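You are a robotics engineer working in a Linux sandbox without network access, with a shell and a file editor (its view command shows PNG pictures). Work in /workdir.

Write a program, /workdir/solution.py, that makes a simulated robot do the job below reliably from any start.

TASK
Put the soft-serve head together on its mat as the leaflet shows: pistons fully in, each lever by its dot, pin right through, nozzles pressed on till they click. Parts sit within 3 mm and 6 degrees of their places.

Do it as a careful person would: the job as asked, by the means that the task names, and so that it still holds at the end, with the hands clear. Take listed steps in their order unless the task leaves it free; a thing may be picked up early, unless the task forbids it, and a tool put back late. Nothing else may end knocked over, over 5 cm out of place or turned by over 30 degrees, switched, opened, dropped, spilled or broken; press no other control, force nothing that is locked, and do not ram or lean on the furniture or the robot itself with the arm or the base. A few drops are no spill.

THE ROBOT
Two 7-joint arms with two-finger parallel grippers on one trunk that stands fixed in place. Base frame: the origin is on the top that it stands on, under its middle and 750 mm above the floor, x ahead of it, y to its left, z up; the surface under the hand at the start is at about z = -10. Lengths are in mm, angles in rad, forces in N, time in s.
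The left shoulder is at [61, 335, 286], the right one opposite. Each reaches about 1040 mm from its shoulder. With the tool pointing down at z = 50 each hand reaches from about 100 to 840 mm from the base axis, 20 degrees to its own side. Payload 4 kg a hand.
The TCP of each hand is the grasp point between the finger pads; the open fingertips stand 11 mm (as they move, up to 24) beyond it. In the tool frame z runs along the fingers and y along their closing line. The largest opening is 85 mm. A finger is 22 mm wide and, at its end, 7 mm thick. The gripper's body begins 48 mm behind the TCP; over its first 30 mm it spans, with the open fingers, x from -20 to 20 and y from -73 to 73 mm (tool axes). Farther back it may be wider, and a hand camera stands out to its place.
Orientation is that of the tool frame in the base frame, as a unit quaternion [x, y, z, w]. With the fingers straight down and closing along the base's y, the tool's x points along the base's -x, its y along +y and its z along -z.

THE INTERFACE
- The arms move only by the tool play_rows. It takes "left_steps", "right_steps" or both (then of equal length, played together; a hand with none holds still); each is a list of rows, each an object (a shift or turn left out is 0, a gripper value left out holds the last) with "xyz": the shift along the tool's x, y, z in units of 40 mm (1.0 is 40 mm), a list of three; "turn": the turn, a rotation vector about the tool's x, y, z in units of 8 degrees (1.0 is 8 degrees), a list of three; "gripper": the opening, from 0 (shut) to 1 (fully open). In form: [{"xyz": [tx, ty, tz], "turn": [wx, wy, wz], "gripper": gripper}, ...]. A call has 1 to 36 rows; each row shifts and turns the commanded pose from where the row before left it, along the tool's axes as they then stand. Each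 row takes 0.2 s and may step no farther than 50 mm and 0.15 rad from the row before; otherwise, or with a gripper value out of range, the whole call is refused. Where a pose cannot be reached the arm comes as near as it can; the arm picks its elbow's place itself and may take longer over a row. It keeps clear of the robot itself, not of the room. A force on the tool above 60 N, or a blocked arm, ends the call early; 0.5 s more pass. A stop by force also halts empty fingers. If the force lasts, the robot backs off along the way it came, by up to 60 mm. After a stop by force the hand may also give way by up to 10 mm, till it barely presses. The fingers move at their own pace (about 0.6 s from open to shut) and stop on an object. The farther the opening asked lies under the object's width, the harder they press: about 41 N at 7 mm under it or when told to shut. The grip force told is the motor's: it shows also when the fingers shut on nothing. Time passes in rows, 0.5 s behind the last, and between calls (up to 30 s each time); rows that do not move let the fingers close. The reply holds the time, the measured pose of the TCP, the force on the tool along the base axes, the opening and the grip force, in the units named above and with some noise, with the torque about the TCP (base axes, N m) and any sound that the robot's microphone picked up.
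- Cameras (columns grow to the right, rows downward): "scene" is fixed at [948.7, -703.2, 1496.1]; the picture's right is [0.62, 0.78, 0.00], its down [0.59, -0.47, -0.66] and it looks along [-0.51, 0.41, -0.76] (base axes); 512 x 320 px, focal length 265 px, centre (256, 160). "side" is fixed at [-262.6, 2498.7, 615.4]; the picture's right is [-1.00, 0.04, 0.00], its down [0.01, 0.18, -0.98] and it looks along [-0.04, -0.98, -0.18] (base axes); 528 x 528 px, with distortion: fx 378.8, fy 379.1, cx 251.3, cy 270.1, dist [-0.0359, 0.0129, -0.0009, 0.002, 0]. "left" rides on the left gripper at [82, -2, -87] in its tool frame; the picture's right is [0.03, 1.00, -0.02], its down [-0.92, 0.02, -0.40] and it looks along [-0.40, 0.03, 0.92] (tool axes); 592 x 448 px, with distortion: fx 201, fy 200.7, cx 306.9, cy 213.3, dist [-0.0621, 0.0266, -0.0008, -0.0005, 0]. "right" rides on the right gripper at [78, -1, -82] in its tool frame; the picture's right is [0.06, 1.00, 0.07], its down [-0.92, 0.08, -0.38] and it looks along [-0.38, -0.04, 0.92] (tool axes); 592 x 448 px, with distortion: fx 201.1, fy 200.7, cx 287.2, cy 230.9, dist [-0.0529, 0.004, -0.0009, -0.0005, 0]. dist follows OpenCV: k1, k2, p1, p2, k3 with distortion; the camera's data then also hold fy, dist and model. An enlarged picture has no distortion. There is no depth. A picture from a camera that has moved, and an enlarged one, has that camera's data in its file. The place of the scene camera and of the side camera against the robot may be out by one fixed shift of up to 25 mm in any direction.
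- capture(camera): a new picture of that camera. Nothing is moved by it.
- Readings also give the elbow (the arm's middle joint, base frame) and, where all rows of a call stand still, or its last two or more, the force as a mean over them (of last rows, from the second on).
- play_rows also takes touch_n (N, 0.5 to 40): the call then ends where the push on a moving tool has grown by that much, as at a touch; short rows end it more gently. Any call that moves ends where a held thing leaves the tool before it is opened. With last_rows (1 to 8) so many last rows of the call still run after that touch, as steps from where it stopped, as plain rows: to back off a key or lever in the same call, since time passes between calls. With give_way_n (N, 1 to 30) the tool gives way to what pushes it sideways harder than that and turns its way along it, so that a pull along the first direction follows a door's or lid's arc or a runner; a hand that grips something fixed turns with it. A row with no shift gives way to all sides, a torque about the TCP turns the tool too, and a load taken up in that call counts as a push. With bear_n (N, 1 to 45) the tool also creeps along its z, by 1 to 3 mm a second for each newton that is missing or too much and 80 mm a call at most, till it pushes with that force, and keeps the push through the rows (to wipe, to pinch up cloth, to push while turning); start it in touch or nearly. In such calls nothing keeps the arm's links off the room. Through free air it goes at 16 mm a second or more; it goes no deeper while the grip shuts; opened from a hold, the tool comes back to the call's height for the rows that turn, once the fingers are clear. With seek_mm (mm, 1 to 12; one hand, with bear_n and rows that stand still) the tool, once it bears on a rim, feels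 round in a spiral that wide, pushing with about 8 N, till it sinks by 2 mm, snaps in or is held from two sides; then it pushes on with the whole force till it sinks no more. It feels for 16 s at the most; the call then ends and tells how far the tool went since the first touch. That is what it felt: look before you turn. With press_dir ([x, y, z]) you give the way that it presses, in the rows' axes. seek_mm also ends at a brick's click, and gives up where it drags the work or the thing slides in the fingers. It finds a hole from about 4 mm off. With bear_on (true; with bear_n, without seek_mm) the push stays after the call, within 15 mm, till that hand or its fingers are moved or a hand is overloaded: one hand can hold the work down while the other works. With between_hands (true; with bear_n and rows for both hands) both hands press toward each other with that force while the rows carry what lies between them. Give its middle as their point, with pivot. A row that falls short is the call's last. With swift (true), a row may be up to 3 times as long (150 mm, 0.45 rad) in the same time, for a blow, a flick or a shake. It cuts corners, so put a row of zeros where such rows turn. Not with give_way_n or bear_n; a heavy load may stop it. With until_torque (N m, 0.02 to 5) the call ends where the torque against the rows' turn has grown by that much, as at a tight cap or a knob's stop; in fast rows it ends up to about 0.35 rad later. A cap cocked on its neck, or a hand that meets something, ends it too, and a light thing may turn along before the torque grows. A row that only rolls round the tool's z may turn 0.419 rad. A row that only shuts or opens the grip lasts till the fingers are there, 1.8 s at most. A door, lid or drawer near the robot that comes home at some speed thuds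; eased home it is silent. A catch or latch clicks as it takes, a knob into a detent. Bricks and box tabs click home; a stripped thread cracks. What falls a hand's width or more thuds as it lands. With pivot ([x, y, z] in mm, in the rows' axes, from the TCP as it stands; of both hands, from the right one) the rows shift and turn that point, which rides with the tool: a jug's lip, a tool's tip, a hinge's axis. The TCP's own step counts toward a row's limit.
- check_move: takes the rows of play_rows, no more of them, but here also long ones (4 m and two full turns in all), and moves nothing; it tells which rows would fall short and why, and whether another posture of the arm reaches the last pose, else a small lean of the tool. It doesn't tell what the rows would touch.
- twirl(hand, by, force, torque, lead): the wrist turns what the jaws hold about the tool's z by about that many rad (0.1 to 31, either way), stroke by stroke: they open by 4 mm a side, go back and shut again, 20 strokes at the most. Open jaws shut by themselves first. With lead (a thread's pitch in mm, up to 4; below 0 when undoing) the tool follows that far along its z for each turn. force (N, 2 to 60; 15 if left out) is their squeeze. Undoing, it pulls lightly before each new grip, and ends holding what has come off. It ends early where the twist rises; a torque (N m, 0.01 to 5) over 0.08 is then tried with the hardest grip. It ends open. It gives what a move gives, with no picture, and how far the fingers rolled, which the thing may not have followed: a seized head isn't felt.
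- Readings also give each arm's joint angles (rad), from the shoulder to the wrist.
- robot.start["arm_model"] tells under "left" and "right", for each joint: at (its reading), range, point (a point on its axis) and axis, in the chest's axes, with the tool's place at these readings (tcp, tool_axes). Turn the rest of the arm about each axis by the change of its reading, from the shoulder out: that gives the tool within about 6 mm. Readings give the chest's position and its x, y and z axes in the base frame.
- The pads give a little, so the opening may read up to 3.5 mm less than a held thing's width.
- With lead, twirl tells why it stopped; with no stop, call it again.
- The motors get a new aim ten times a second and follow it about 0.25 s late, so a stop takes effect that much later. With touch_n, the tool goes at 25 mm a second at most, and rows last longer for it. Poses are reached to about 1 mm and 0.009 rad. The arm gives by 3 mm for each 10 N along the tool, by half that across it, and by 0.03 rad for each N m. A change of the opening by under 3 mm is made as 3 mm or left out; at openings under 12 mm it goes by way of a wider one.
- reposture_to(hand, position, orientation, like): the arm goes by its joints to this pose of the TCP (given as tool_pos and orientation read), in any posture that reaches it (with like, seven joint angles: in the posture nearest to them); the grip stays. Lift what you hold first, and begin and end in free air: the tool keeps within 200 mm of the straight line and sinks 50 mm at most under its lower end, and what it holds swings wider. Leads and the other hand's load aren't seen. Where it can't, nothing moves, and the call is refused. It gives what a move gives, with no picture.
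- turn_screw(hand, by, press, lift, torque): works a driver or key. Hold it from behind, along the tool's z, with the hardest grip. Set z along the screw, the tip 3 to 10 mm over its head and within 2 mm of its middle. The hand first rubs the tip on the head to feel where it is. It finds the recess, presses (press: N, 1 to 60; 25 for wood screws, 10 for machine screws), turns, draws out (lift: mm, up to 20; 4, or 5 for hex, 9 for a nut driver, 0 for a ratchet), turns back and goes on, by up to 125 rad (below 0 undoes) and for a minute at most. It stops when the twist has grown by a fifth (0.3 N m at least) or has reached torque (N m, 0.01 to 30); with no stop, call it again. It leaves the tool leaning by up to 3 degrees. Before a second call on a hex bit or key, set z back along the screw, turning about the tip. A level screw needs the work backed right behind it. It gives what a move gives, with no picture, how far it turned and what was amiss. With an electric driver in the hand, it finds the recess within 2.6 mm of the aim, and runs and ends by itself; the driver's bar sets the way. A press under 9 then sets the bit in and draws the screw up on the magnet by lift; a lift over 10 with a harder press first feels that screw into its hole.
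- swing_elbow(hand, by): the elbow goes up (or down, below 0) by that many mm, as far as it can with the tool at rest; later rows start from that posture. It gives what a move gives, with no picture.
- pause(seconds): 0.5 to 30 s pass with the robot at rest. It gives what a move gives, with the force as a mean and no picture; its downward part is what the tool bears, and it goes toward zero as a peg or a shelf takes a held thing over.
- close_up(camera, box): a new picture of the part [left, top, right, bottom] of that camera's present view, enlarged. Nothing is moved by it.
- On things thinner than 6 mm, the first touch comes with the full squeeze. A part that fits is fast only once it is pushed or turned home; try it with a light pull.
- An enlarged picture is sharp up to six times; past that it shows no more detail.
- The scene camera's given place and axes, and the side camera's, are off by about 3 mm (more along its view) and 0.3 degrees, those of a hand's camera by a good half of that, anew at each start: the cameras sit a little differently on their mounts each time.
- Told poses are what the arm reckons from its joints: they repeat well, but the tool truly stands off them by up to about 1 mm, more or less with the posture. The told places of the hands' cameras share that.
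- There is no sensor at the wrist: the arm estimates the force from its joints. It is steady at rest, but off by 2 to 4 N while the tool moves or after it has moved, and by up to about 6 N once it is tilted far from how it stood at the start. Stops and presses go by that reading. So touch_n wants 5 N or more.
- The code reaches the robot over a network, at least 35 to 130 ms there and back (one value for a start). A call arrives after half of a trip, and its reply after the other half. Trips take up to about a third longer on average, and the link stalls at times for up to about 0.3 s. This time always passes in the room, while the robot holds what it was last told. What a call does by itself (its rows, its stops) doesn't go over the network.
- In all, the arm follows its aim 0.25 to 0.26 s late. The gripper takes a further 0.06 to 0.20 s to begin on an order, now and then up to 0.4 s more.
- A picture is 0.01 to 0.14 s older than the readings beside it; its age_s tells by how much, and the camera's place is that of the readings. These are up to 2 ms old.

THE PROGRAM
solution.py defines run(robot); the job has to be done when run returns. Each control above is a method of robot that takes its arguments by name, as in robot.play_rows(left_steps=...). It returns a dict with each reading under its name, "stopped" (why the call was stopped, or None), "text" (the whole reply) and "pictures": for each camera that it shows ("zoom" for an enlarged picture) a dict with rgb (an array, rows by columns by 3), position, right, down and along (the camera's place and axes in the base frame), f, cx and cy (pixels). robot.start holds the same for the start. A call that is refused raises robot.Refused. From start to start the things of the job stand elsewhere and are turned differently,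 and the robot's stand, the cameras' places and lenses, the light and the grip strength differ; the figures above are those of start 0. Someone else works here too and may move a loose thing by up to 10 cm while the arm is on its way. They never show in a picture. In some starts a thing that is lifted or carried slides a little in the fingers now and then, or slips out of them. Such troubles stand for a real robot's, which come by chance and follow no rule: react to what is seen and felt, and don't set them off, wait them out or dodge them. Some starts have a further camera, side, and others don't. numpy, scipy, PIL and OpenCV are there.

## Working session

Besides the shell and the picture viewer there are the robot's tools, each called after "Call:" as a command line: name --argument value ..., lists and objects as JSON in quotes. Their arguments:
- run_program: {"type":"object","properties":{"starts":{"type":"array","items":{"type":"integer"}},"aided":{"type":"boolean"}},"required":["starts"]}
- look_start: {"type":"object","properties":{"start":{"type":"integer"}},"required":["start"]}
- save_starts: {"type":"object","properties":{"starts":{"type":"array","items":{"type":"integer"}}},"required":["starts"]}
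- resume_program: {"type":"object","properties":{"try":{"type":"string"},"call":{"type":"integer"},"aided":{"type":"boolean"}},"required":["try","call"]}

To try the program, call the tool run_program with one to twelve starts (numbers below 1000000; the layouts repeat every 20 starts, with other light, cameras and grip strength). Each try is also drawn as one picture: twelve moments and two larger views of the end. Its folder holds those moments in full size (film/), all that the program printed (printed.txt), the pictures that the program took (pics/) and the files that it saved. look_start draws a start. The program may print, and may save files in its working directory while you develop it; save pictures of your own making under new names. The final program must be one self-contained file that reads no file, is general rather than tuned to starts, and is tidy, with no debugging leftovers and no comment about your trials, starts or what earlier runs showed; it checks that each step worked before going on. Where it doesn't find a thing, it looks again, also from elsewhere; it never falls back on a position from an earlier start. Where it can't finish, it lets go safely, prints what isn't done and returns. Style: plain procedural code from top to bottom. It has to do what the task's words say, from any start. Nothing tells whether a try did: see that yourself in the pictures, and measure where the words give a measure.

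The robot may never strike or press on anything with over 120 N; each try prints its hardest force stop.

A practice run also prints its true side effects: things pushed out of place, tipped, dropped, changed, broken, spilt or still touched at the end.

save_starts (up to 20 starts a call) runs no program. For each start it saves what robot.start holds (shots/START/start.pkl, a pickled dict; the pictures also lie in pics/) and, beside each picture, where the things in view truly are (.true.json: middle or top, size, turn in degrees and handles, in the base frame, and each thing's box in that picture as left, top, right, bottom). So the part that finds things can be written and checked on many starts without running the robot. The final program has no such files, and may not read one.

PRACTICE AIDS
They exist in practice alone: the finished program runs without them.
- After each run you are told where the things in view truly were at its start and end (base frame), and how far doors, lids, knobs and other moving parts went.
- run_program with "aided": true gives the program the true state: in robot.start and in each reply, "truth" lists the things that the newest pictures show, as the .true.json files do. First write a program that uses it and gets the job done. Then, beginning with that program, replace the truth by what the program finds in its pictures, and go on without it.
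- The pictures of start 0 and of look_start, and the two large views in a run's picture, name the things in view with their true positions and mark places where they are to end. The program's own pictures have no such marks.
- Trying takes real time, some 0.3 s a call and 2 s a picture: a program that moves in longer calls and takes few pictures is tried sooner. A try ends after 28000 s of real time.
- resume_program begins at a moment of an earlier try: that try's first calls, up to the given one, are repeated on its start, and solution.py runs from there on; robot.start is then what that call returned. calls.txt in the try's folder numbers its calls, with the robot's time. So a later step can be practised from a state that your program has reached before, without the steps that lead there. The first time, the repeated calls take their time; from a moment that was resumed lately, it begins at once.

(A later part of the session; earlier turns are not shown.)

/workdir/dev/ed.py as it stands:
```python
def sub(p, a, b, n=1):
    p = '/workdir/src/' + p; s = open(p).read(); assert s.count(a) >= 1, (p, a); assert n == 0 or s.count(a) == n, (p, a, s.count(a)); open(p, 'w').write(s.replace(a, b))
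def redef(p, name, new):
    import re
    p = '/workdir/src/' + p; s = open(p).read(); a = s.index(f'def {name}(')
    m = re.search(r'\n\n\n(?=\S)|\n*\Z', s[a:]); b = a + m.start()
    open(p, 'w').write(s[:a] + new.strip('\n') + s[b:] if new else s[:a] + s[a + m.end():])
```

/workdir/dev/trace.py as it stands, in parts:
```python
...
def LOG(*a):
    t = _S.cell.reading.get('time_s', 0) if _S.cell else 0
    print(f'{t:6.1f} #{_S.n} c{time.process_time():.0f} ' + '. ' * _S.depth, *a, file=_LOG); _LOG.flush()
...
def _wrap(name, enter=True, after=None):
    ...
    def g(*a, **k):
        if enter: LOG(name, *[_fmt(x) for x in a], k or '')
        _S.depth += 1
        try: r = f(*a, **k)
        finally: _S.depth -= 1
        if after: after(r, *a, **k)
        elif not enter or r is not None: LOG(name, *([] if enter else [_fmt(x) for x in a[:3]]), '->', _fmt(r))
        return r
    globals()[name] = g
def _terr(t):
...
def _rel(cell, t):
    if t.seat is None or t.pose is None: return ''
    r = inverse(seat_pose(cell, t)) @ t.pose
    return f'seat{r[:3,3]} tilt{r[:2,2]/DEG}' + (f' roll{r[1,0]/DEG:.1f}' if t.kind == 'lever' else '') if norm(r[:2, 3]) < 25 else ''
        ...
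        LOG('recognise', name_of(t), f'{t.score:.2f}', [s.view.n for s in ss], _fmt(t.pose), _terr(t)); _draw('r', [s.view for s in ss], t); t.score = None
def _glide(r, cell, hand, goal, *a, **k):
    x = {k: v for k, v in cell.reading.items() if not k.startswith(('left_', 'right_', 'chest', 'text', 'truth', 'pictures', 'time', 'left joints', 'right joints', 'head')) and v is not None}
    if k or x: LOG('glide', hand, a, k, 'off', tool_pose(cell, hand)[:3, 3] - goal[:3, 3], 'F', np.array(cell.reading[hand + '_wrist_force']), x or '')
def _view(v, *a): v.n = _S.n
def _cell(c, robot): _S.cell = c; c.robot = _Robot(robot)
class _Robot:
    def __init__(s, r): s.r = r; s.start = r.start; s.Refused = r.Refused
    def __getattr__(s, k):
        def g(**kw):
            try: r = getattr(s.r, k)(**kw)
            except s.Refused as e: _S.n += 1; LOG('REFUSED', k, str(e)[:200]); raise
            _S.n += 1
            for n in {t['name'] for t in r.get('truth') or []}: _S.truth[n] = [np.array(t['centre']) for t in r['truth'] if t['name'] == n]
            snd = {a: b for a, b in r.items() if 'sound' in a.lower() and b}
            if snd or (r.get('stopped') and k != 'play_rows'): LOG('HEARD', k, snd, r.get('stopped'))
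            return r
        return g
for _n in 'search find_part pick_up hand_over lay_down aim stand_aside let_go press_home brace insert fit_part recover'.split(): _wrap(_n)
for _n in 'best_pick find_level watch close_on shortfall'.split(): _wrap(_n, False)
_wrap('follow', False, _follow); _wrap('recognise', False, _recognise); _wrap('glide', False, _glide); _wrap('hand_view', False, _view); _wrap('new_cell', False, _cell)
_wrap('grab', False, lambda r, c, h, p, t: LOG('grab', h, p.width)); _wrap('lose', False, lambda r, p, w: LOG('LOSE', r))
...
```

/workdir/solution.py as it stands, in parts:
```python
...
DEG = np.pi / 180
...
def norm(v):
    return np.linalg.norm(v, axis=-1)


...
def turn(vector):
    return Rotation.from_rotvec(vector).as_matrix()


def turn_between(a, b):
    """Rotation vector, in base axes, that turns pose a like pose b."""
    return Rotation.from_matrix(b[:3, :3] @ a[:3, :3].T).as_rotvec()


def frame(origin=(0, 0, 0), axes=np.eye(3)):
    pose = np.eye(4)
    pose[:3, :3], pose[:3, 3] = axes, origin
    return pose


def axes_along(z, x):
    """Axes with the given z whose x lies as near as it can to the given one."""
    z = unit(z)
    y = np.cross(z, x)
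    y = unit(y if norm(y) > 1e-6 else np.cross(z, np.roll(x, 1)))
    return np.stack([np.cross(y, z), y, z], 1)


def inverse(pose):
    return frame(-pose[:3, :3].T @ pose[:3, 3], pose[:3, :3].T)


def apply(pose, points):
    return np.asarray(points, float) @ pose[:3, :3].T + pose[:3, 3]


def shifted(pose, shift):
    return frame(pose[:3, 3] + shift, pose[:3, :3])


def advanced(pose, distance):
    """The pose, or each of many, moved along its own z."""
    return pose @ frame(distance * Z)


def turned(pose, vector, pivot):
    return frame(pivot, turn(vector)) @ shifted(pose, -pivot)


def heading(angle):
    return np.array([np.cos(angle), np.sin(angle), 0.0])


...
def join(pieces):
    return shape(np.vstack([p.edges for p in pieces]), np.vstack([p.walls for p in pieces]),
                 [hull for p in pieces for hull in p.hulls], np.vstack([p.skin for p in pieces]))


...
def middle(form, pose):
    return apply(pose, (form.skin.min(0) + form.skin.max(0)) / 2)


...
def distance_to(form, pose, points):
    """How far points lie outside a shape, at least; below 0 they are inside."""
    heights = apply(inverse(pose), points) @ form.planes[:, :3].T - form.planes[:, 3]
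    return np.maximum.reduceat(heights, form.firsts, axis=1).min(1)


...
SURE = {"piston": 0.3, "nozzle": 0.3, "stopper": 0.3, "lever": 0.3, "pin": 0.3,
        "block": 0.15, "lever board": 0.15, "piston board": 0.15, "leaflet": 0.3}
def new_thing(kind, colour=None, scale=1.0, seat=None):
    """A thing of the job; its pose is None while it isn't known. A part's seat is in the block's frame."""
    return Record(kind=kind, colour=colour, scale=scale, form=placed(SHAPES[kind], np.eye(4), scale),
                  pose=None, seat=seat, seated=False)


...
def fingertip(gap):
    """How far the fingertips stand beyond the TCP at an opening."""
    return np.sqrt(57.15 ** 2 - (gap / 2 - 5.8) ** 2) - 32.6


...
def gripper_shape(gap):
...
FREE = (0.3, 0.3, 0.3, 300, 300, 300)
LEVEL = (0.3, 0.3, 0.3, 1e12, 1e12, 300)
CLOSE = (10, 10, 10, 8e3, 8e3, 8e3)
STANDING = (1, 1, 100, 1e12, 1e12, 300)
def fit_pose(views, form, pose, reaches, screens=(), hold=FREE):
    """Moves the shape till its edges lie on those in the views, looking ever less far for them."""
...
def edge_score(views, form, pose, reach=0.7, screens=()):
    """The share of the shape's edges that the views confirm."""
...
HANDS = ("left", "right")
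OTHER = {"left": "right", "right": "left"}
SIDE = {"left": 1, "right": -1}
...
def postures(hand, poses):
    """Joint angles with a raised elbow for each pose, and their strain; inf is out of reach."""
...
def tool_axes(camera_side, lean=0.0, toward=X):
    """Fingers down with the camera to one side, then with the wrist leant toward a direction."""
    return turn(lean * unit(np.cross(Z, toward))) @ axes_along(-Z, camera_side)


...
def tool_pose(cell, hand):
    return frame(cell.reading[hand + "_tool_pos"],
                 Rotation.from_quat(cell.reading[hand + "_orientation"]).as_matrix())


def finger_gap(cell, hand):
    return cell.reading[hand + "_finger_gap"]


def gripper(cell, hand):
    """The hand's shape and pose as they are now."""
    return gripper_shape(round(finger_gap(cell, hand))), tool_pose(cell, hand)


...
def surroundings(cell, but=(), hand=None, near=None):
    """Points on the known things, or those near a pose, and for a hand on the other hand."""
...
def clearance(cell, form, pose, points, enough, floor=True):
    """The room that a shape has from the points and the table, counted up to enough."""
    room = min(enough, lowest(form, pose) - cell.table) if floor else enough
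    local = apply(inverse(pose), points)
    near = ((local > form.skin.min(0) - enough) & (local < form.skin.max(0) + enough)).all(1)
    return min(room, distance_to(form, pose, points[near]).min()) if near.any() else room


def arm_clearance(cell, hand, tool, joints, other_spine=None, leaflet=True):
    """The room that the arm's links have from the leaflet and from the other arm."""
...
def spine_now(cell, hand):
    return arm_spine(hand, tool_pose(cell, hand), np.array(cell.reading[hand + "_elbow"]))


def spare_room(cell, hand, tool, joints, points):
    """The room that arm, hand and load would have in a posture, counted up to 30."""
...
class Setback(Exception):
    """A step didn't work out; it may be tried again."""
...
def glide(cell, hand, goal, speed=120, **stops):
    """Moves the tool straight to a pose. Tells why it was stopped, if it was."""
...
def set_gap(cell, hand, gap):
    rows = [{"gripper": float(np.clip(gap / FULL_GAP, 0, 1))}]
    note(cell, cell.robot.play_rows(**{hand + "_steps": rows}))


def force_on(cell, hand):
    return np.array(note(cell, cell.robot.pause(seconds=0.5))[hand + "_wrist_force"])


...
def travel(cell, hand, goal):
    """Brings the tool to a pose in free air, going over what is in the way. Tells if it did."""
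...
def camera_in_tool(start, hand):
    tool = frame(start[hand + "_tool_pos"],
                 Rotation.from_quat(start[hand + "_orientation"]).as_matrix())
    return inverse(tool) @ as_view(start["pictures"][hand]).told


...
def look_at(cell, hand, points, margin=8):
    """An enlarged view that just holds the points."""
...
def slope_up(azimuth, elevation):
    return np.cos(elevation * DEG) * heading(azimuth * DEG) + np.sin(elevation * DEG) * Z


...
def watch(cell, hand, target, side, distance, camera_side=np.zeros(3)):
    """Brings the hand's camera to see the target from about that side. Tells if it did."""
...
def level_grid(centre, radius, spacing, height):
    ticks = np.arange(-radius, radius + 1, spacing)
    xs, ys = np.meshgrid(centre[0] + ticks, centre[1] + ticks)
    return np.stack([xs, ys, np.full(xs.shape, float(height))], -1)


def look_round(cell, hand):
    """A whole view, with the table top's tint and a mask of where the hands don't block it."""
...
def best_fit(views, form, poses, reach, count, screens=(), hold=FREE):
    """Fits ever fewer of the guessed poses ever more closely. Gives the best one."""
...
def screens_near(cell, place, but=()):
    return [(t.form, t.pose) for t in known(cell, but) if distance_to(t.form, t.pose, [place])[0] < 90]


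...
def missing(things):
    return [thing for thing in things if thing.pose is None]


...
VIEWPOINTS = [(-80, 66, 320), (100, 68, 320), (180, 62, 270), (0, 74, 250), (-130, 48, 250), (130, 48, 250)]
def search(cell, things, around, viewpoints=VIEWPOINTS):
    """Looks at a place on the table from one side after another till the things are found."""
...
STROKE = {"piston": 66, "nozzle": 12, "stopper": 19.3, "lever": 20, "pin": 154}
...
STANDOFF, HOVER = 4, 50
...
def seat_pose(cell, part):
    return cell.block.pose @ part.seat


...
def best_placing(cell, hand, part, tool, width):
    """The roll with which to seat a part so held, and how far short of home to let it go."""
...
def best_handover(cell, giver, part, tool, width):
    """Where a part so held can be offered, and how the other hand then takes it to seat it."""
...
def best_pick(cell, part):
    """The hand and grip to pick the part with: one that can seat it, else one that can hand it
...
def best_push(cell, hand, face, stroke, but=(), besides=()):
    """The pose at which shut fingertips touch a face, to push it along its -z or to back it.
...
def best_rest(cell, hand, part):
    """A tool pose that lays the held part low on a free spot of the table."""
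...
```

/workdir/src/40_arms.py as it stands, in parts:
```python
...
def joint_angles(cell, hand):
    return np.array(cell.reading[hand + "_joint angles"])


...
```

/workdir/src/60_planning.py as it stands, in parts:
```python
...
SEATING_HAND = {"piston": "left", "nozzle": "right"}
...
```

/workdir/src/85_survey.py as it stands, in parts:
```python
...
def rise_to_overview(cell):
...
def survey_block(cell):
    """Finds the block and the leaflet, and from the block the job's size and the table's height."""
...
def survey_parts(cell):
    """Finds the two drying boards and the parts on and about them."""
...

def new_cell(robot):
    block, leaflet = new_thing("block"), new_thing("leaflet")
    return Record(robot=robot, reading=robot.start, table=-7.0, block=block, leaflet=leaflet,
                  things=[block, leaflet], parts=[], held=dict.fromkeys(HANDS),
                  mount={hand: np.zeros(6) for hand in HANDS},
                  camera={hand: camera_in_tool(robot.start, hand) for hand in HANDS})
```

```bash
cd /workdir && cat > src/70_handling.py <<'EOF'
# ---------------------------------------------------------------- keeping track

def name_of(thing):
    return f"{thing.colour} lever" if thing.kind == "lever" else thing.kind


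def skin_of(thing):
    return apply(thing.pose, thing.form.skin)


def lose(thing, why):
    """Forgets a thing's pose. Gives the setback to raise."""
    thing.last_seen = middle(thing.form, thing.pose)
    thing.pose, thing.in_block, thing.home = None, None, False
    return Setback(f"the {name_of(thing)} {why}")


def follow(cell, thing, views, guesses, hold):
    """Updates a thing's pose from views of it. Tells whether it shows near one of the guesses."""
    screens = screens_near(cell, middle(thing.form, guesses[0]), [thing])
    pose = best_fit(views, thing.form, guesses, 3.5, 6, screens, hold)
    thing.score = edge_score(views, thing.form, pose, 0.7, screens)
    if thing.score > SURE[thing.kind]:
        thing.pose = pose
    return thing.score > SURE[thing.kind]


def nudges(pose, size):
    return [shifted(pose, shift) for shift in level_grid((0, 0), size, 3, 0).reshape(-1, 3)]


def moved(form, before, after):
    """How far the farthest point of a shape has moved."""
    return norm(apply(after, form.skin) - apply(before, form.skin)).max()


def parts_in_block(cell):
    return [part for part in cell.parts if part.in_block is not None]


def check_block(cell, views):
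    """Updates the pose of the block and the parts in it from the first view, and corrects the
    other views' camera places so that they see it there too."""
    block = cell.block
    farther = [nudge @ frame(axes=turn(angle * DEG * Z)) for nudge in nudges(block.pose, 18)[::2] for angle in (-5, 0, 5)]
    if not any(follow(cell, block, views[:1], guesses, STANDING) for guesses in (nudges(block.pose, 3), farther)):
        raise lose(block, "is no longer where it stood")
    for part in parts_in_block(cell):
        part.pose = block.pose @ part.in_block
    screens = screens_near(cell, block.pose[:3, 3], [block])
    for view in views[1:]:
        seen = fit_pose([view], block.form, block.pose, (3.5, 2.5, 1.5, 1, 0.7), screens, LEVEL)
        view.pose = block.pose @ inverse(seen) @ view.pose
    return views


def look_at_head(cell, hands, points=()):
    """Views of the block and further points, with the block's pose brought up to date."""
    scene = np.vstack([skin_of(cell.block), np.reshape(points, (-1, 3))])
    return check_block(cell, [look_at(cell, hand, scene, 22) for hand in hands])


def find_again(cell, thing):
    """Looks for a thing round where it was last seen, then all over the table."""
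    search(cell, [thing], thing.last_seen)
    places = [np.array([x, y, 0]) for x in (420, 720) for y in (-480, -160, 160, 480)]
    for place in sorted(places, key=lambda place: norm(place - thing.last_seen)):
        search(cell, [thing], place, VIEWPOINTS[:2])
    if thing.pose is None:
        raise Setback(f"the {name_of(thing)} is not to be seen")


# ---------------------------------------------------------------- handling parts

def stand_aside(cell, hand):
    axes = tool_axes(heading(45 * DEG * SIDE[hand]), 20 * DEG, SIDE[hand] * Y)
    return any(travel(cell, hand, frame((520, y * SIDE[hand], z), axes)) for y, z in ((520, 220), (420, 340)))


def make_way(cell, hand, tools):
    """Takes the other hand away if it would be near this one at any of these poses."""
    other_form, other_pose = gripper(cell, OTHER[hand])
    points = apply(other_pose, other_form.skin)
    rooms = [min(clearance(cell, gripper_shape(50), tool, points, 20, floor=False),
                 arm_clearance(cell, hand, tool, joints, spine_now(cell, OTHER[hand]), leaflet=False))
             for tool, joints in zip(tools, postures(hand, tools)[0])]
    if min(rooms) < 20:
        stand_aside(cell, OTHER[hand])


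def reach(cell, hand, goal):
    """Travels to a pose; if need be the other hand goes aside, and then this one goes a longer way round."""
    for aside in (None, OTHER[hand], hand):
        if (aside is None or stand_aside(cell, aside)) and travel(cell, hand, goal):
            return
    raise Setback(f"the {hand} hand finds no free way")


def join_other(cell, hand, goal):
    """Travels to a pose near the other hand, which stays where it is."""
    if not (travel(cell, hand, goal) or stand_aside(cell, hand) and travel(cell, hand, goal)):
        raise Setback(f"the {hand} hand finds no free way to the other")


def close_on(cell, hand, part, tool, width):
    """Goes in from the hover to the grip and shuts the fingers. Tells if they hold the part."""
    goal = part.pose @ tool
    glide(cell, hand, advanced(goal, -16))
    glide(cell, hand, goal, 25, touch_n=10)
    set_gap(cell, hand, 0)
    return abs(finger_gap(cell, hand) - width + 0.7) < 2.5


def grab(cell, hand, part):
    cell.held = {hand: part, OTHER[hand]: None}
    part.in_hand, part.width = inverse(tool_pose(cell, hand)) @ part.pose, finger_gap(cell, hand)
    part.in_block, part.home = None, False


def let_go(cell, hand, opening):
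    """Opens the fingers and draws them back."""
    cell.held[hand] = None
    set_gap(cell, hand, opening)
    glide(cell, hand, advanced(cell.aim[hand], -HOVER))


def pick_up(cell, part):
    """Takes the part from where it lies. Tells which hand has it."""
    plan = best_pick(cell, part)
    if plan is None:
        raise lose(part, "lies where the fingers can't get at it")
    hand, planned = plan.hand, part.pose
    hover = advanced(planned @ plan.tool, -HOVER)
    make_way(cell, hand, [hover, planned @ plan.tool])
    set_gap(cell, hand, max(plan.opening, 50))
    reach(cell, hand, hover)
    if not follow(cell, part, [look_at(cell, hand, skin_of(part), 12)], nudges(part.pose, 3), CLOSE):
        raise lose(part, "is no longer where it lay")
    if moved(part.form, planned, part.pose) > 8:
        raise Setback(f"the {name_of(part)} has shifted")
    set_gap(cell, hand, plan.opening)
    if not close_on(cell, hand, part, plan.tool, plan.width):
        let_go(cell, hand, plan.opening)
        raise lose(part, "didn't come between the fingers")
    grab(cell, hand, part)
    glide(cell, hand, shifted(cell.aim[hand], HOVER * Z), 70)
    return hand


def check_grip(cell, hand, part, views):
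    """Measures how the part sits in the fingers, in which it may have slid or swung."""
    tool = tool_pose(cell, hand)
    pads = apply(tool, (fingertip(part.width) - 6) * Z)
    slips = (turned(shifted(part.pose, tool[:3, :3] @ (x, 0, z)), angle * DEG * tool[:3, 1], pads)
             for x in range(-12, 13, 4) for z in range(-8, 13, 4) for angle in range(-40, 41, 5))
    if not follow(cell, part, views, [part.pose], CLOSE) or part.score < 1.3 * SURE[part.kind]:
        if not follow(cell, part, views, [part.pose, *slips], FREE):
            raise Setback(f"the {name_of(part)} doesn't sit in the fingers as thought")
    part.in_hand = inverse(tool) @ part.pose


def hand_over(cell, giver, part):
    """Passes the part to the other hand, in a grip by which that can seat it."""
    taker, plan = OTHER[giver], best_handover(cell, giver, part, inverse(part.in_hand), part.width)
    if plan is None:
        raise Setback(f"the {name_of(part)} can't be seated or passed on as it is held")
    offer = plan.offer @ inverse(part.in_hand)
    make_way(cell, giver, [offer, advanced(offer, 60)])
    reach(cell, giver, offer)
    set_gap(cell, taker, plan.width + 18)
    join_other(cell, taker, advanced(part.pose @ plan.tool, -HOVER))
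    check_grip(cell, giver, part, [look_at(cell, taker, skin_of(part))])
    if moved(part.form, plan.offer, part.pose) > 6:
        raise Setback(f"the {name_of(part)} has slid in the fingers")
    if not close_on(cell, taker, part, plan.tool, plan.width):
        let_go(cell, taker, plan.width + 18)
        raise Setback(f"the {taker} hand didn't get hold of the {name_of(part)}")
    opening = part.width + 14
    grab(cell, taker, part)
    let_go(cell, giver, opening)
    return taker


def lay_down(cell, hand, part):
    """Lays the held part on the table, to be found and taken afresh."""
    for y in (330, 150, 500):
        if watch(cell, hand, np.array([520, y * SIDE[hand], cell.table]), slope_up(90 * SIDE[hand], 80), 330):
            rest = best_rest(cell, hand, part, look_round(cell, hand))
            if rest is not None:
                make_way(cell, hand, [rest])
                reach(cell, hand, shifted(rest, 35 * Z))
                glide(cell, hand, rest, 20, touch_n=6)
                let_go(cell, hand, part.width + 12)
                lose(part, "was laid down")
                return
    raise Setback(f"there is no free spot for the {name_of(part)}")


def holder_of(cell, part):
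    return next((hand for hand in HANDS if cell.held[hand] is part), None)


def fetch(cell, part):
    """Gets the part into a hand that can seat it. Gives that hand and how it will."""
    hand = holder_of(cell, part) or pick_up(cell, part)
    for _ in range(3):
        check_grip(cell, hand, part, [look_at(cell, hand, skin_of(part))])
        if placing := best_placing(cell, hand, part, inverse(part.in_hand), part.width):
            return hand, placing
        hand = hand_over(cell, hand, part)
    raise Setback(f"the {name_of(part)} can't be seated as it is held")


EOF
cat > src/80_job.py <<'EOF'
# ---------------------------------------------------------------- seating parts

PUSH_IN_GRIP = {"piston": 15, "nozzle": 46, "stopper": 15, "lever": 5, "pin": 0}
PUSH_HOME = {"piston": 46, "nozzle": 50, "stopper": 46, "lever": 12, "pin": 46}


def stroke_of(part):
    return STROKE[part.kind] * part.scale


def misfit(cell, part):
    """How far the part stands out of its seat, how far aside of it, and by how many degrees askew."""
    offset = inverse(seat_pose(cell, part)) @ part.pose
    askew = norm(turn_between(np.eye(4), offset)) if part.kind == "lever" else np.arccos(min(offset[2, 2], 1))
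    return offset[2, 3], norm(offset[:2, 3]), askew / DEG


def has_entered(cell, part):
    out, aside, askew = misfit(cell, part)
    return out < stroke_of(part) - 2.5 and aside < 4 and askew < 12


def check_seat(cell, part, views):
    """Measures how the part sits in the block, and whether it is home. Tells if it is in at all."""
    guesses = [advanced(seat_pose(cell, part), out) for out in np.arange(0, stroke_of(part), 1.5)]
    if not (follow(cell, part, views, guesses, CLOSE) and has_entered(cell, part)):
        return False
    out, aside, askew = misfit(cell, part)
    part.in_block = inverse(cell.block.pose) @ part.pose
    part.home = out < 1.6 and aside < 2.4 and askew < 4.5
    return True


def look_over(cell, parts):
    """Checks the seats of these parts with both cameras, from further sides if one doesn't show."""
    for azimuth, elevation in ((75, 55), (110, 45), (45, 70)):
        if parts:
            for hand in HANDS:
                side = cell.block.pose[:3, :3] @ slope_up(azimuth * SIDE[hand], elevation)
                watch(cell, hand, middle(cell.block.form, cell.block.pose), side, 250)
            views = look_at_head(cell, HANDS)
            parts = [part for part in parts if not check_seat(cell, part, views)]
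    for part in parts:
        if part.pose is not None:
            print(lose(part, "is not in its seat"))


def far_side(cell, part):
    """The face of the head that lies in line with the push that seats the part."""
    seat = shifted(seat_pose(cell, part), -18 * Z if part.kind == "pin" else 0)
    line = apply(seat, np.arange(-200, 0, 0.25)[:, None] * Z)
    inside = np.any([distance_to(t.form, t.pose, line) < 0 for t in [cell.block] + parts_in_block(cell)], 0)
    return frame(line[inside.argmax()], axes_along(-seat[:3, 2], Z))


def brace(cell, hand, part, other_tools, other_gap):
    """Sets shut fingertips behind the head, so that it can't slide while the other hand pushes the part in."""
    face = far_side(cell, part)
    tool = best_push(cell, hand, face, 0, [part], other_tools, other_gap)
    if tool is None:
        raise Setback(f"the {hand} hand can't get behind the block")
    on_block = inverse(cell.block.pose) @ tool
    set_gap(cell, hand, 0)
    join_other(cell, hand, shifted(tool, HOVER * Z + 8 * face[:3, 2]))
    look_at_head(cell, [hand])
    glide(cell, hand, shifted(cell.block.pose @ on_block, 5 * face[:3, 2]), 70)
    glide(cell, hand, shifted(cell.block.pose @ on_block, 0.3 * face[:3, 2]), 15)


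def draw_off(cell, hand, outward):
    """Takes shut fingertips off a face and lifts them."""
    glide(cell, hand, shifted(cell.aim[hand], 6 * outward), 40)
    glide(cell, hand, shifted(cell.aim[hand], HOVER * Z))


def feel_to(cell, hand, goal):
    """Goes slowly to a pose and stops at a touch. On a long way it checks that the block isn't pushed along."""
    start, block_was = cell.aim[hand], cell.block.pose
    stages = 1 + int(norm(goal[:3, 3] - start[:3, 3]) / 30)
    for left in range(stages - 1, -1, -1):
        if not glide(cell, hand, shifted(goal, (start - goal)[:3, 3] * left / stages), 16, touch_n=9) or not left:
            return
        look_at_head(cell, [hand])
        if norm(cell.block.pose[:3, 3] - block_was[:3, 3]) > 6:
            return


def press(cell, hand, way, force, farthest, rest):
    """Pushes on till something clicks or the force is reached, then eases off. Rest is the force read in free air."""
    start, clicks, gone = cell.aim[hand], cell.clicks, 0.0
    push = (rest - force_on(cell, hand)) @ way
    while push < force and gone < farthest + 0.35 * force and cell.clicks == clicks:
        gone += np.clip((force - push) / 6, 1, 3)
        glide(cell, hand, shifted(start, gone * way), 16)
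        push = (rest - force_on(cell, hand)) @ way
    while push > 7 and gone > -8:
        gone -= push / 7
        glide(cell, hand, shifted(start, gone * way), 25)
        push = (rest - force_on(cell, hand)) @ way


def tool_for(cell, part, placing, out):
    """The tool's pose at which the held part stands so far out of its seat."""
    return advanced(seat_pose(cell, part) @ placing.roll, out) @ inverse(part.in_hand)


def sight_part(cell, hands, part):
    """Measures the block, and the part that the first of the hands holds near its seat."""
    scene = np.vstack([skin_of(part), apply(seat_pose(cell, part), part.form.skin)])
    views = check_block(cell, [look_at(cell, hand, scene, 30) for hand in hands])
    check_grip(cell, hands[0], part, views)


def aim(cell, hands, part, placing):
    """Lines the held part up before its seat, by where the cameras see it against the block."""
    for _ in range(4):
        sight_part(cell, hands, part)
        before = part.pose
        glide(cell, hands[0], tool_for(cell, part, placing, stroke_of(part) + STANDOFF), 40)
        if moved(part.form, before, part.pose) < 2.5:
            return


def insert(cell, hand, part, placing):
    """Puts the held part into its seat, as far as the grip allows, and lets it go."""
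    other, hands, outward = OTHER[hand], [hand], seat_pose(cell, part)[:3, 2]
    hover = shifted(tool_for(cell, part, placing, stroke_of(part) + 10), 25 * Z)
    end = tool_for(cell, part, placing, placing.short)
    tools = [hover, end, advanced(end, -HOVER)]
    make_way(cell, hand, tools)
    reach(cell, hand, hover)
    sight_part(cell, hands, part)
    if part.kind in SEATING_HAND:
        brace(cell, other, part, tools, part.width + 12)
    elif watch(cell, other, apply(seat_pose(cell, part), stroke_of(part) * Z),
               SIDE[other] * cell.block.pose[:3, 1] + 0.5 * (Z + outward), 230):
        hands.append(other)
    for aside in (0, 0.7, -0.7, 1.4, -1.4):
        aim(cell, hands, part, placing)
        rest, shift = force_on(cell, hand), aside * seat_pose(cell, part)[:3, 0]
        glide(cell, hand, shifted(cell.aim[hand], shift))
        feel_to(cell, hand, shifted(tool_for(cell, part, placing, placing.short), shift))
        if has_entered(cell, part) and not placing.short:
            press(cell, hand, -outward, PUSH_IN_GRIP[part.kind], misfit(cell, part)[0] + 2, rest)
        sight_part(cell, hands, part)
        if has_entered(cell, part):
            break
        glide(cell, hand, tool_for(cell, part, placing, stroke_of(part) + STANDOFF), 30)
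    else:
        raise Setback(f"the {name_of(part)} doesn't go in")
    part.in_block = inverse(cell.block.pose) @ part.pose
    let_go(cell, hand, part.width + 12)
    if part.kind in SEATING_HAND:
        draw_off(cell, other, -outward)
    if not check_seat(cell, part, look_at_head(cell, hands, skin_of(part))):
        look_over(cell, [part])


def press_home(cell, part):
    """Presses a part that has entered its seat all the way in, with shut fingertips."""
    outward, out = seat_pose(cell, part)[:3, 2], max(misfit(cell, part)[0], 0)
    face = frame(apply(part.pose, part.form.skin[:, 2].max() * Z), seat_pose(cell, part)[:3, :3])
    hands = sorted(HANDS, key=lambda hand: -SIDE[hand] * (face[1, 3] + 1000 * outward[1]))
    pushes = ((hand, best_push(cell, hand, face, out, [part])) for hand in hands)
    hand, tool = next((push for push in pushes if push[1] is not None), (None, None))
    if hand is None:
        raise Setback(f"the fingers can't get at the {name_of(part)} to press it")
    hover, on_block = shifted(tool, HOVER * Z + 8 * outward), inverse(cell.block.pose) @ tool
    tools, sideways = [hover, tool, shifted(tool, -out * outward)], abs(outward[2]) < 0.5
    make_way(cell, hand, tools)
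    set_gap(cell, hand, 0)
    reach(cell, hand, hover)
    if sideways:
        brace(cell, OTHER[hand], part, tools, 0)
    look_at_head(cell, [hand])
    glide(cell, hand, shifted(cell.block.pose @ on_block, 5 * outward), 70)
    rest = force_on(cell, hand)
    feel_to(cell, hand, shifted(cell.block.pose @ on_block, -out * outward))
    press(cell, hand, -outward, PUSH_HOME[part.kind], out + 2, rest)
    draw_off(cell, hand, outward)
    if sideways:
        draw_off(cell, OTHER[hand], -outward)
    if not check_seat(cell, part, look_at_head(cell, [hand], skin_of(part))):
        look_over(cell, [part])


def fit_part(cell, part):
    """Takes the part, from wherever it now is, home into its seat."""
    if cell.block.pose is None:
        find_again(cell, cell.block)
        look_over(cell, parts_in_block(cell))
    if part.pose is None and norm(part.last_seen - seat_pose(cell, part)[:3, 3]) < 200:
        look_over(cell, [part])
    if part.pose is None:
        find_again(cell, part)
    if part.in_block is None:
        hand, placing = fetch(cell, part)
        insert(cell, hand, part, placing)
    if part.in_block is not None and not part.home:
        press_home(cell, part)


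def withdraw(cell):
    """Lifts any hand that is close to something."""
    for hand in HANDS:
        points = surroundings(cell, [cell.held[hand]])
        if cell.block.pose is None or spare_room(cell, hand, tool_pose(cell, hand), joint_angles(cell, hand), points) < 10:
            glide(cell, hand, shifted(cell.aim[hand], HOVER * Z), 60)


EOF
python - <<'EOF'
exec(open('/workdir/dev/ed.py').read())
f='85_survey.py'
redef(f,'new_cell','''
def new_cell(robot):
    """All that is known of the robot and the things before it."""
    block, leaflet = new_thing("block"), new_thing("leaflet")
    cell = Record(robot=robot, reading=robot.start, table=-7.0, block=block, leaflet=leaflet,
                  things=[block, leaflet], parts=[], held=dict.fromkeys(HANDS), clicks=0,
                  mount={hand: np.zeros(6) for hand in HANDS},
                  camera={hand: camera_in_tool(robot.start, hand) for hand in HANDS})
    cell.aim = {hand: tool_pose(cell, hand) for hand in HANDS}
    return cell
''')
p='/workdir/dev/trace.py'; s=open(p).read()
a=s.index('def _glide');b=s.index('def _view')
s=s[:a]+'''def _glide(r, cell, hand, goal, *a, **k):
    if k or not r or (a and a[0] in (16, 25)):
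        A = cell.block.pose[:3, :3] if cell.block.pose is not None else np.eye(3)
        LOG('glide', hand, *a, *k.values(), r, 'off', (tool_pose(cell, hand)[:3, 3] - goal[:3, 3]) @ A, 'F', force_on(cell, hand) @ A, 'oth', force_on(cell, OTHER[hand]) @ A,
            _rel(cell, cell.held[hand]) if cell.held[hand] else (tool_pose(cell, hand)[:3, 3] @ A).round(1))
'''+s[b:]
a=s.index('            snd =');b=s.index('            return r\n        return g')
s=s[:a]+'''            x = [l for l in r['text'].splitlines() if not l.startswith(('left_', 'right_', 'chest', 'time_s', 'left joints', 'right joints', 'head', 'hardest', 'stops so'))]
            if x and k not in ('close_up', 'capture'): LOG('TEXT', k, ' / '.join(x)[:150])
'''+s[b:]
s=s.replace("LOG('REFUSED', k, str(e)[:200])","LOG('REFUSED', k, str(e)[:200], kw.get('hand') and (joint_angles(_S.cell, kw['hand']), np.array(kw['like']), tool_pose(_S.cell, kw['hand'])[:3, 3], np.array(kw['position'])))")
s=s.replace("if t.seat is None or t.pose is None: return ''","if t.seat is None or t.pose is None or cell.block.pose is None: return ''")
s=s.replace("'search find_part pick_up hand_over lay_down aim stand_aside let_go press_home brace insert fit_part recover'","'search find_again pick_up hand_over lay_down aim let_go press_home brace insert fit_part withdraw look_over press'")
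s=s.replace("'best_pick find_level watch close_on shortfall'","'best_pick find_level close_on stand_aside best_push'")
open(p,'w').write(s)
EOF
cat > dev/x6.py <<'EOF'
@_main
def run(robot):
    cell = new_cell(robot); rise_to_overview(cell); survey_block(cell); survey_parts(cell)
    LOG('missing', [name_of(p) for p in missing(cell.things)])
    for part in cell.parts:
        for attempt in range(3):
            try:
                if not part.home:
                    if attempt == 2 and holder_of(cell, part): lay_down(cell, holder_of(cell, part), part)
                    fit_part(cell, part)
            except Setback as e:
                LOG('SETBACK', e); print(e); withdraw(cell)
        if part.in_block is None: break
    look_over(cell, parts_in_block(cell))
    print([int(p.home) for p in cell.parts])
EOF
cat src/*.py dev/trace.py dev/x6.py > solution.py; python -m pyflakes solution.py 2>/dev/null | head; python -c "
import os;os.chdir('/tmp');exec(open('/workdir/solution.py').read())"
```

```text
(no output)
```

Call:
run_program --starts '[1,9]' --aided true

```text
start 1: the program crashed; ended at 134 s after 63 calls; force stops 0; side effects: head piston is still touched; picture: runs/015_start1/film.png
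truly, at the start (base frame, mm): piston middle [608.0, 169.0, 25.0], turned 161.0 degrees; piston middle [542.0, 191.0, 25.0], turned 161.0 degrees; piston middle [476.0, 213.0, 25.0], turned 161.0 degrees; pivot pin middle [573.0, 286.0, 25.0], turned -109.0 degrees; brown lever middle [445.0, -389.0, 14.0], turned -14.0 degrees; yellow lever middle [645.0, -474.0, 16.0], turned -118.0 degrees; pink lever middle [578.0, -493.0, 57.0], turned 147.0 degrees; air bleed stopper middle [471.0, -455.0, 25.0], turned 33.0 degrees; air bleed stopper middle [591.0, -421.0, 25.0], turned -22.0 degrees; star nozzle middle [652.0, -351.0, 26.0], turned -99.0 degrees; star nozzle middle [586.0, -340.0, 26.0], turned 167.0 degrees; star nozzle middle [513.0, -325.0, 26.0], turned 79.0 degrees; lever drying board middle [570.0, -399.0, 18.0], turned 77.0 degrees; soft-serve head leaflet middle [267.0, -54.0, 132.0], turned 99.0 degrees; piston drying board middle [552.0, 222.0, 13.0], turned 71.0 degrees; dispenser block middle [551.0, -119.0, 38.0], turned 1.0 degrees
truly, at the end (base frame, mm): piston middle [608.0, 169.0, 25.0], turned 161.0 degrees; piston middle [542.0, 191.0, 25.0], turned 161.0 degrees; piston middle [476.0, 213.0, 25.0], turned 161.0 degrees; pivot pin middle [573.0, 286.0, 25.0], turned -109.0 degrees; brown lever middle [445.0, -389.0, 14.0], turned -14.0 degrees; yellow lever middle [645.0, -474.0, 16.0], turned -118.0 degrees; pink lever middle [578.0, -493.0, 57.0], turned 147.0 degrees; air bleed stopper middle [471.0, -455.0, 25.0], turned 33.0 degrees; air bleed stopper middle [591.0, -421.0, 25.0], turned -22.0 degrees; star nozzle middle [652.0, -351.0, 26.0], turned -99.0 degrees; star nozzle middle [586.0, -340.0, 26.0], turned 167.0 degrees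; star nozzle middle [513.0, -325.0, 26.0], turned 79.0 degrees; piston drying board middle [552.0, 222.0, 13.0], turned 71.0 degrees; lever drying board middle [570.0, -399.0, 18.0], turned 77.0 degrees; rubber bar mat middle [551.0, -99.0, 3.0], turned 91.0 degrees; dispenser block middle [551.0, -119.0, 38.0], turned 1.0 degrees
Traceback (most recent call last):
  File "solution.py", line 1894, in run
    try: f(robot)
         ~^^^^^^^
  File "solution.py", line 1906, in run
    fit_part(cell, part)
    ~~~~~~~~^^^^^^^^^^^^
  File "solution.py", line 1820, in g
    try: r = f(*a, **k)
             ~^^^^^^^^^
  File "solution.py", line 1709, in fit_part
    hand, placing = fetch(cell, part)
                    ~~~~~^^^^^^^^^^^^
  File "solution.py", line 1504, in fetch
    hand = holder_of(cell, part) or pick_up(cell, part)
                                    ~~~~~~~^^^^^^^^^^^^
  File "solution.py", line 1820, in g
    try: r = f(*a, **k)
             ~^^^^^^^^^
  File "solution.py", line 1444, in pick_up
    grab(cell, hand, part)
    ~~~~^^^^^^^^^^^^^^^^^^
  File "solution.py", line 1822, in g
    if after: after(r, *a, **k)
              ~~~~~^^^^^^^^^^^^
TypeError: <lambda>() missing 1 required positional argument: 't'

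start 9: the program crashed; ended at 148 s after 64 calls; force stops 0; side effects: head piston is still touched; picture: runs/015_start9/film.png
truly, at the start (base frame, mm): piston middle [649.0, 183.0, 21.0], turned 160.0 degrees; piston middle [579.0, 209.0, 21.0], turned 160.0 degrees; piston middle [508.0, 234.0, 21.0], turned 160.0 degrees; pivot pin middle [614.0, 310.0, 21.0], turned -110.0 degrees; brown lever middle [553.0, -433.0, 12.0], turned 158.0 degrees; yellow lever middle [715.0, -404.0, 23.0], turned -160.0 degrees; pink lever middle [623.0, -364.0, 12.0], turned 35.0 degrees; air bleed stopper middle [502.0, -429.0, 22.0], turned 160.0 degrees; air bleed stopper middle [623.0, -313.0, 12.0], turned 126.0 degrees; star nozzle middle [654.0, -291.0, 23.0], turned -116.0 degrees; star nozzle middle [579.0, -306.0, 23.0], turned 10.0 degrees; star nozzle middle [506.0, -319.0, 23.0], turned 3.0 degrees; dispenser block middle [553.0, -97.0, 34.0], turned 3.0 degrees; piston drying board middle [590.0, 241.0, 9.0], turned 70.0 degrees; soft-serve head leaflet middle [273.0, -111.0, 127.0], turned 97.0 degrees; lever drying board middle [594.0, -369.0, 14.0], turned 100.0 degrees
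truly, at the end (base frame, mm): piston middle [650.0, 183.0, 21.0], turned 160.0 degrees; piston middle [579.0, 209.0, 21.0], turned 160.0 degrees; piston middle [509.0, 234.0, 21.0], turned 160.0 degrees; pivot pin middle [614.0, 310.0, 21.0], turned -110.0 degrees; brown lever middle [553.0, -433.0, 12.0], turned 158.0 degrees; yellow lever middle [715.0, -404.0, 23.0], turned -160.0 degrees; pink lever middle [623.0, -364.0, 12.0], turned 35.0 degrees; air bleed stopper middle [502.0, -429.0, 22.0], turned 160.0 degrees; air bleed stopper middle [623.0, -313.0, 12.0], turned 126.0 degrees; star nozzle middle [654.0, -291.0, 23.0], turned -116.0 degrees; star nozzle middle [579.0, -306.0, 23.0], turned 10.0 degrees; star nozzle middle [506.0, -319.0, 23.0], turned 3.0 degrees; piston drying board middle [590.0, 241.0, 9.0], turned 70.0 degrees; lever drying board middle [594.0, -369.0, 14.0], turned 100.0 degrees; rubber bar mat middle [552.0, -76.0, -3.0], turned 93.0 degrees; dispenser block middle [553.0, -97.0, 34.0], turned 3.0 degrees
Traceback (most recent call last):
  File "solution.py", line 1894, in run
    try: f(robot)
         ~^^^^^^^
  File "solution.py", line 1906, in run
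    fit_part(cell, part)
    ~~~~~~~~^^^^^^^^^^^^
  File "solution.py", line 1820, in g
    try: r = f(*a, **k)
             ~^^^^^^^^^
  File "solution.py", line 1709, in fit_part
    hand, placing = fetch(cell, part)
                    ~~~~~^^^^^^^^^^^^
  File "solution.py", line 1504, in fetch
    hand = holder_of(cell, part) or pick_up(cell, part)
                                    ~~~~~~~^^^^^^^^^^^^
  File "solution.py", line 1820, in g
    try: r = f(*a, **k)
             ~^^^^^^^^^
  File "solution.py", line 1444, in pick_up
    grab(cell, hand, part)
    ~~~~^^^^^^^^^^^^^^^^^^
  File "solution.py", line 1822, in g
    if after: after(r, *a, **k)
              ~~~~~^^^^^^^^^^^^
TypeError: <lambda>() missing 1 required positional argument: 't'
```

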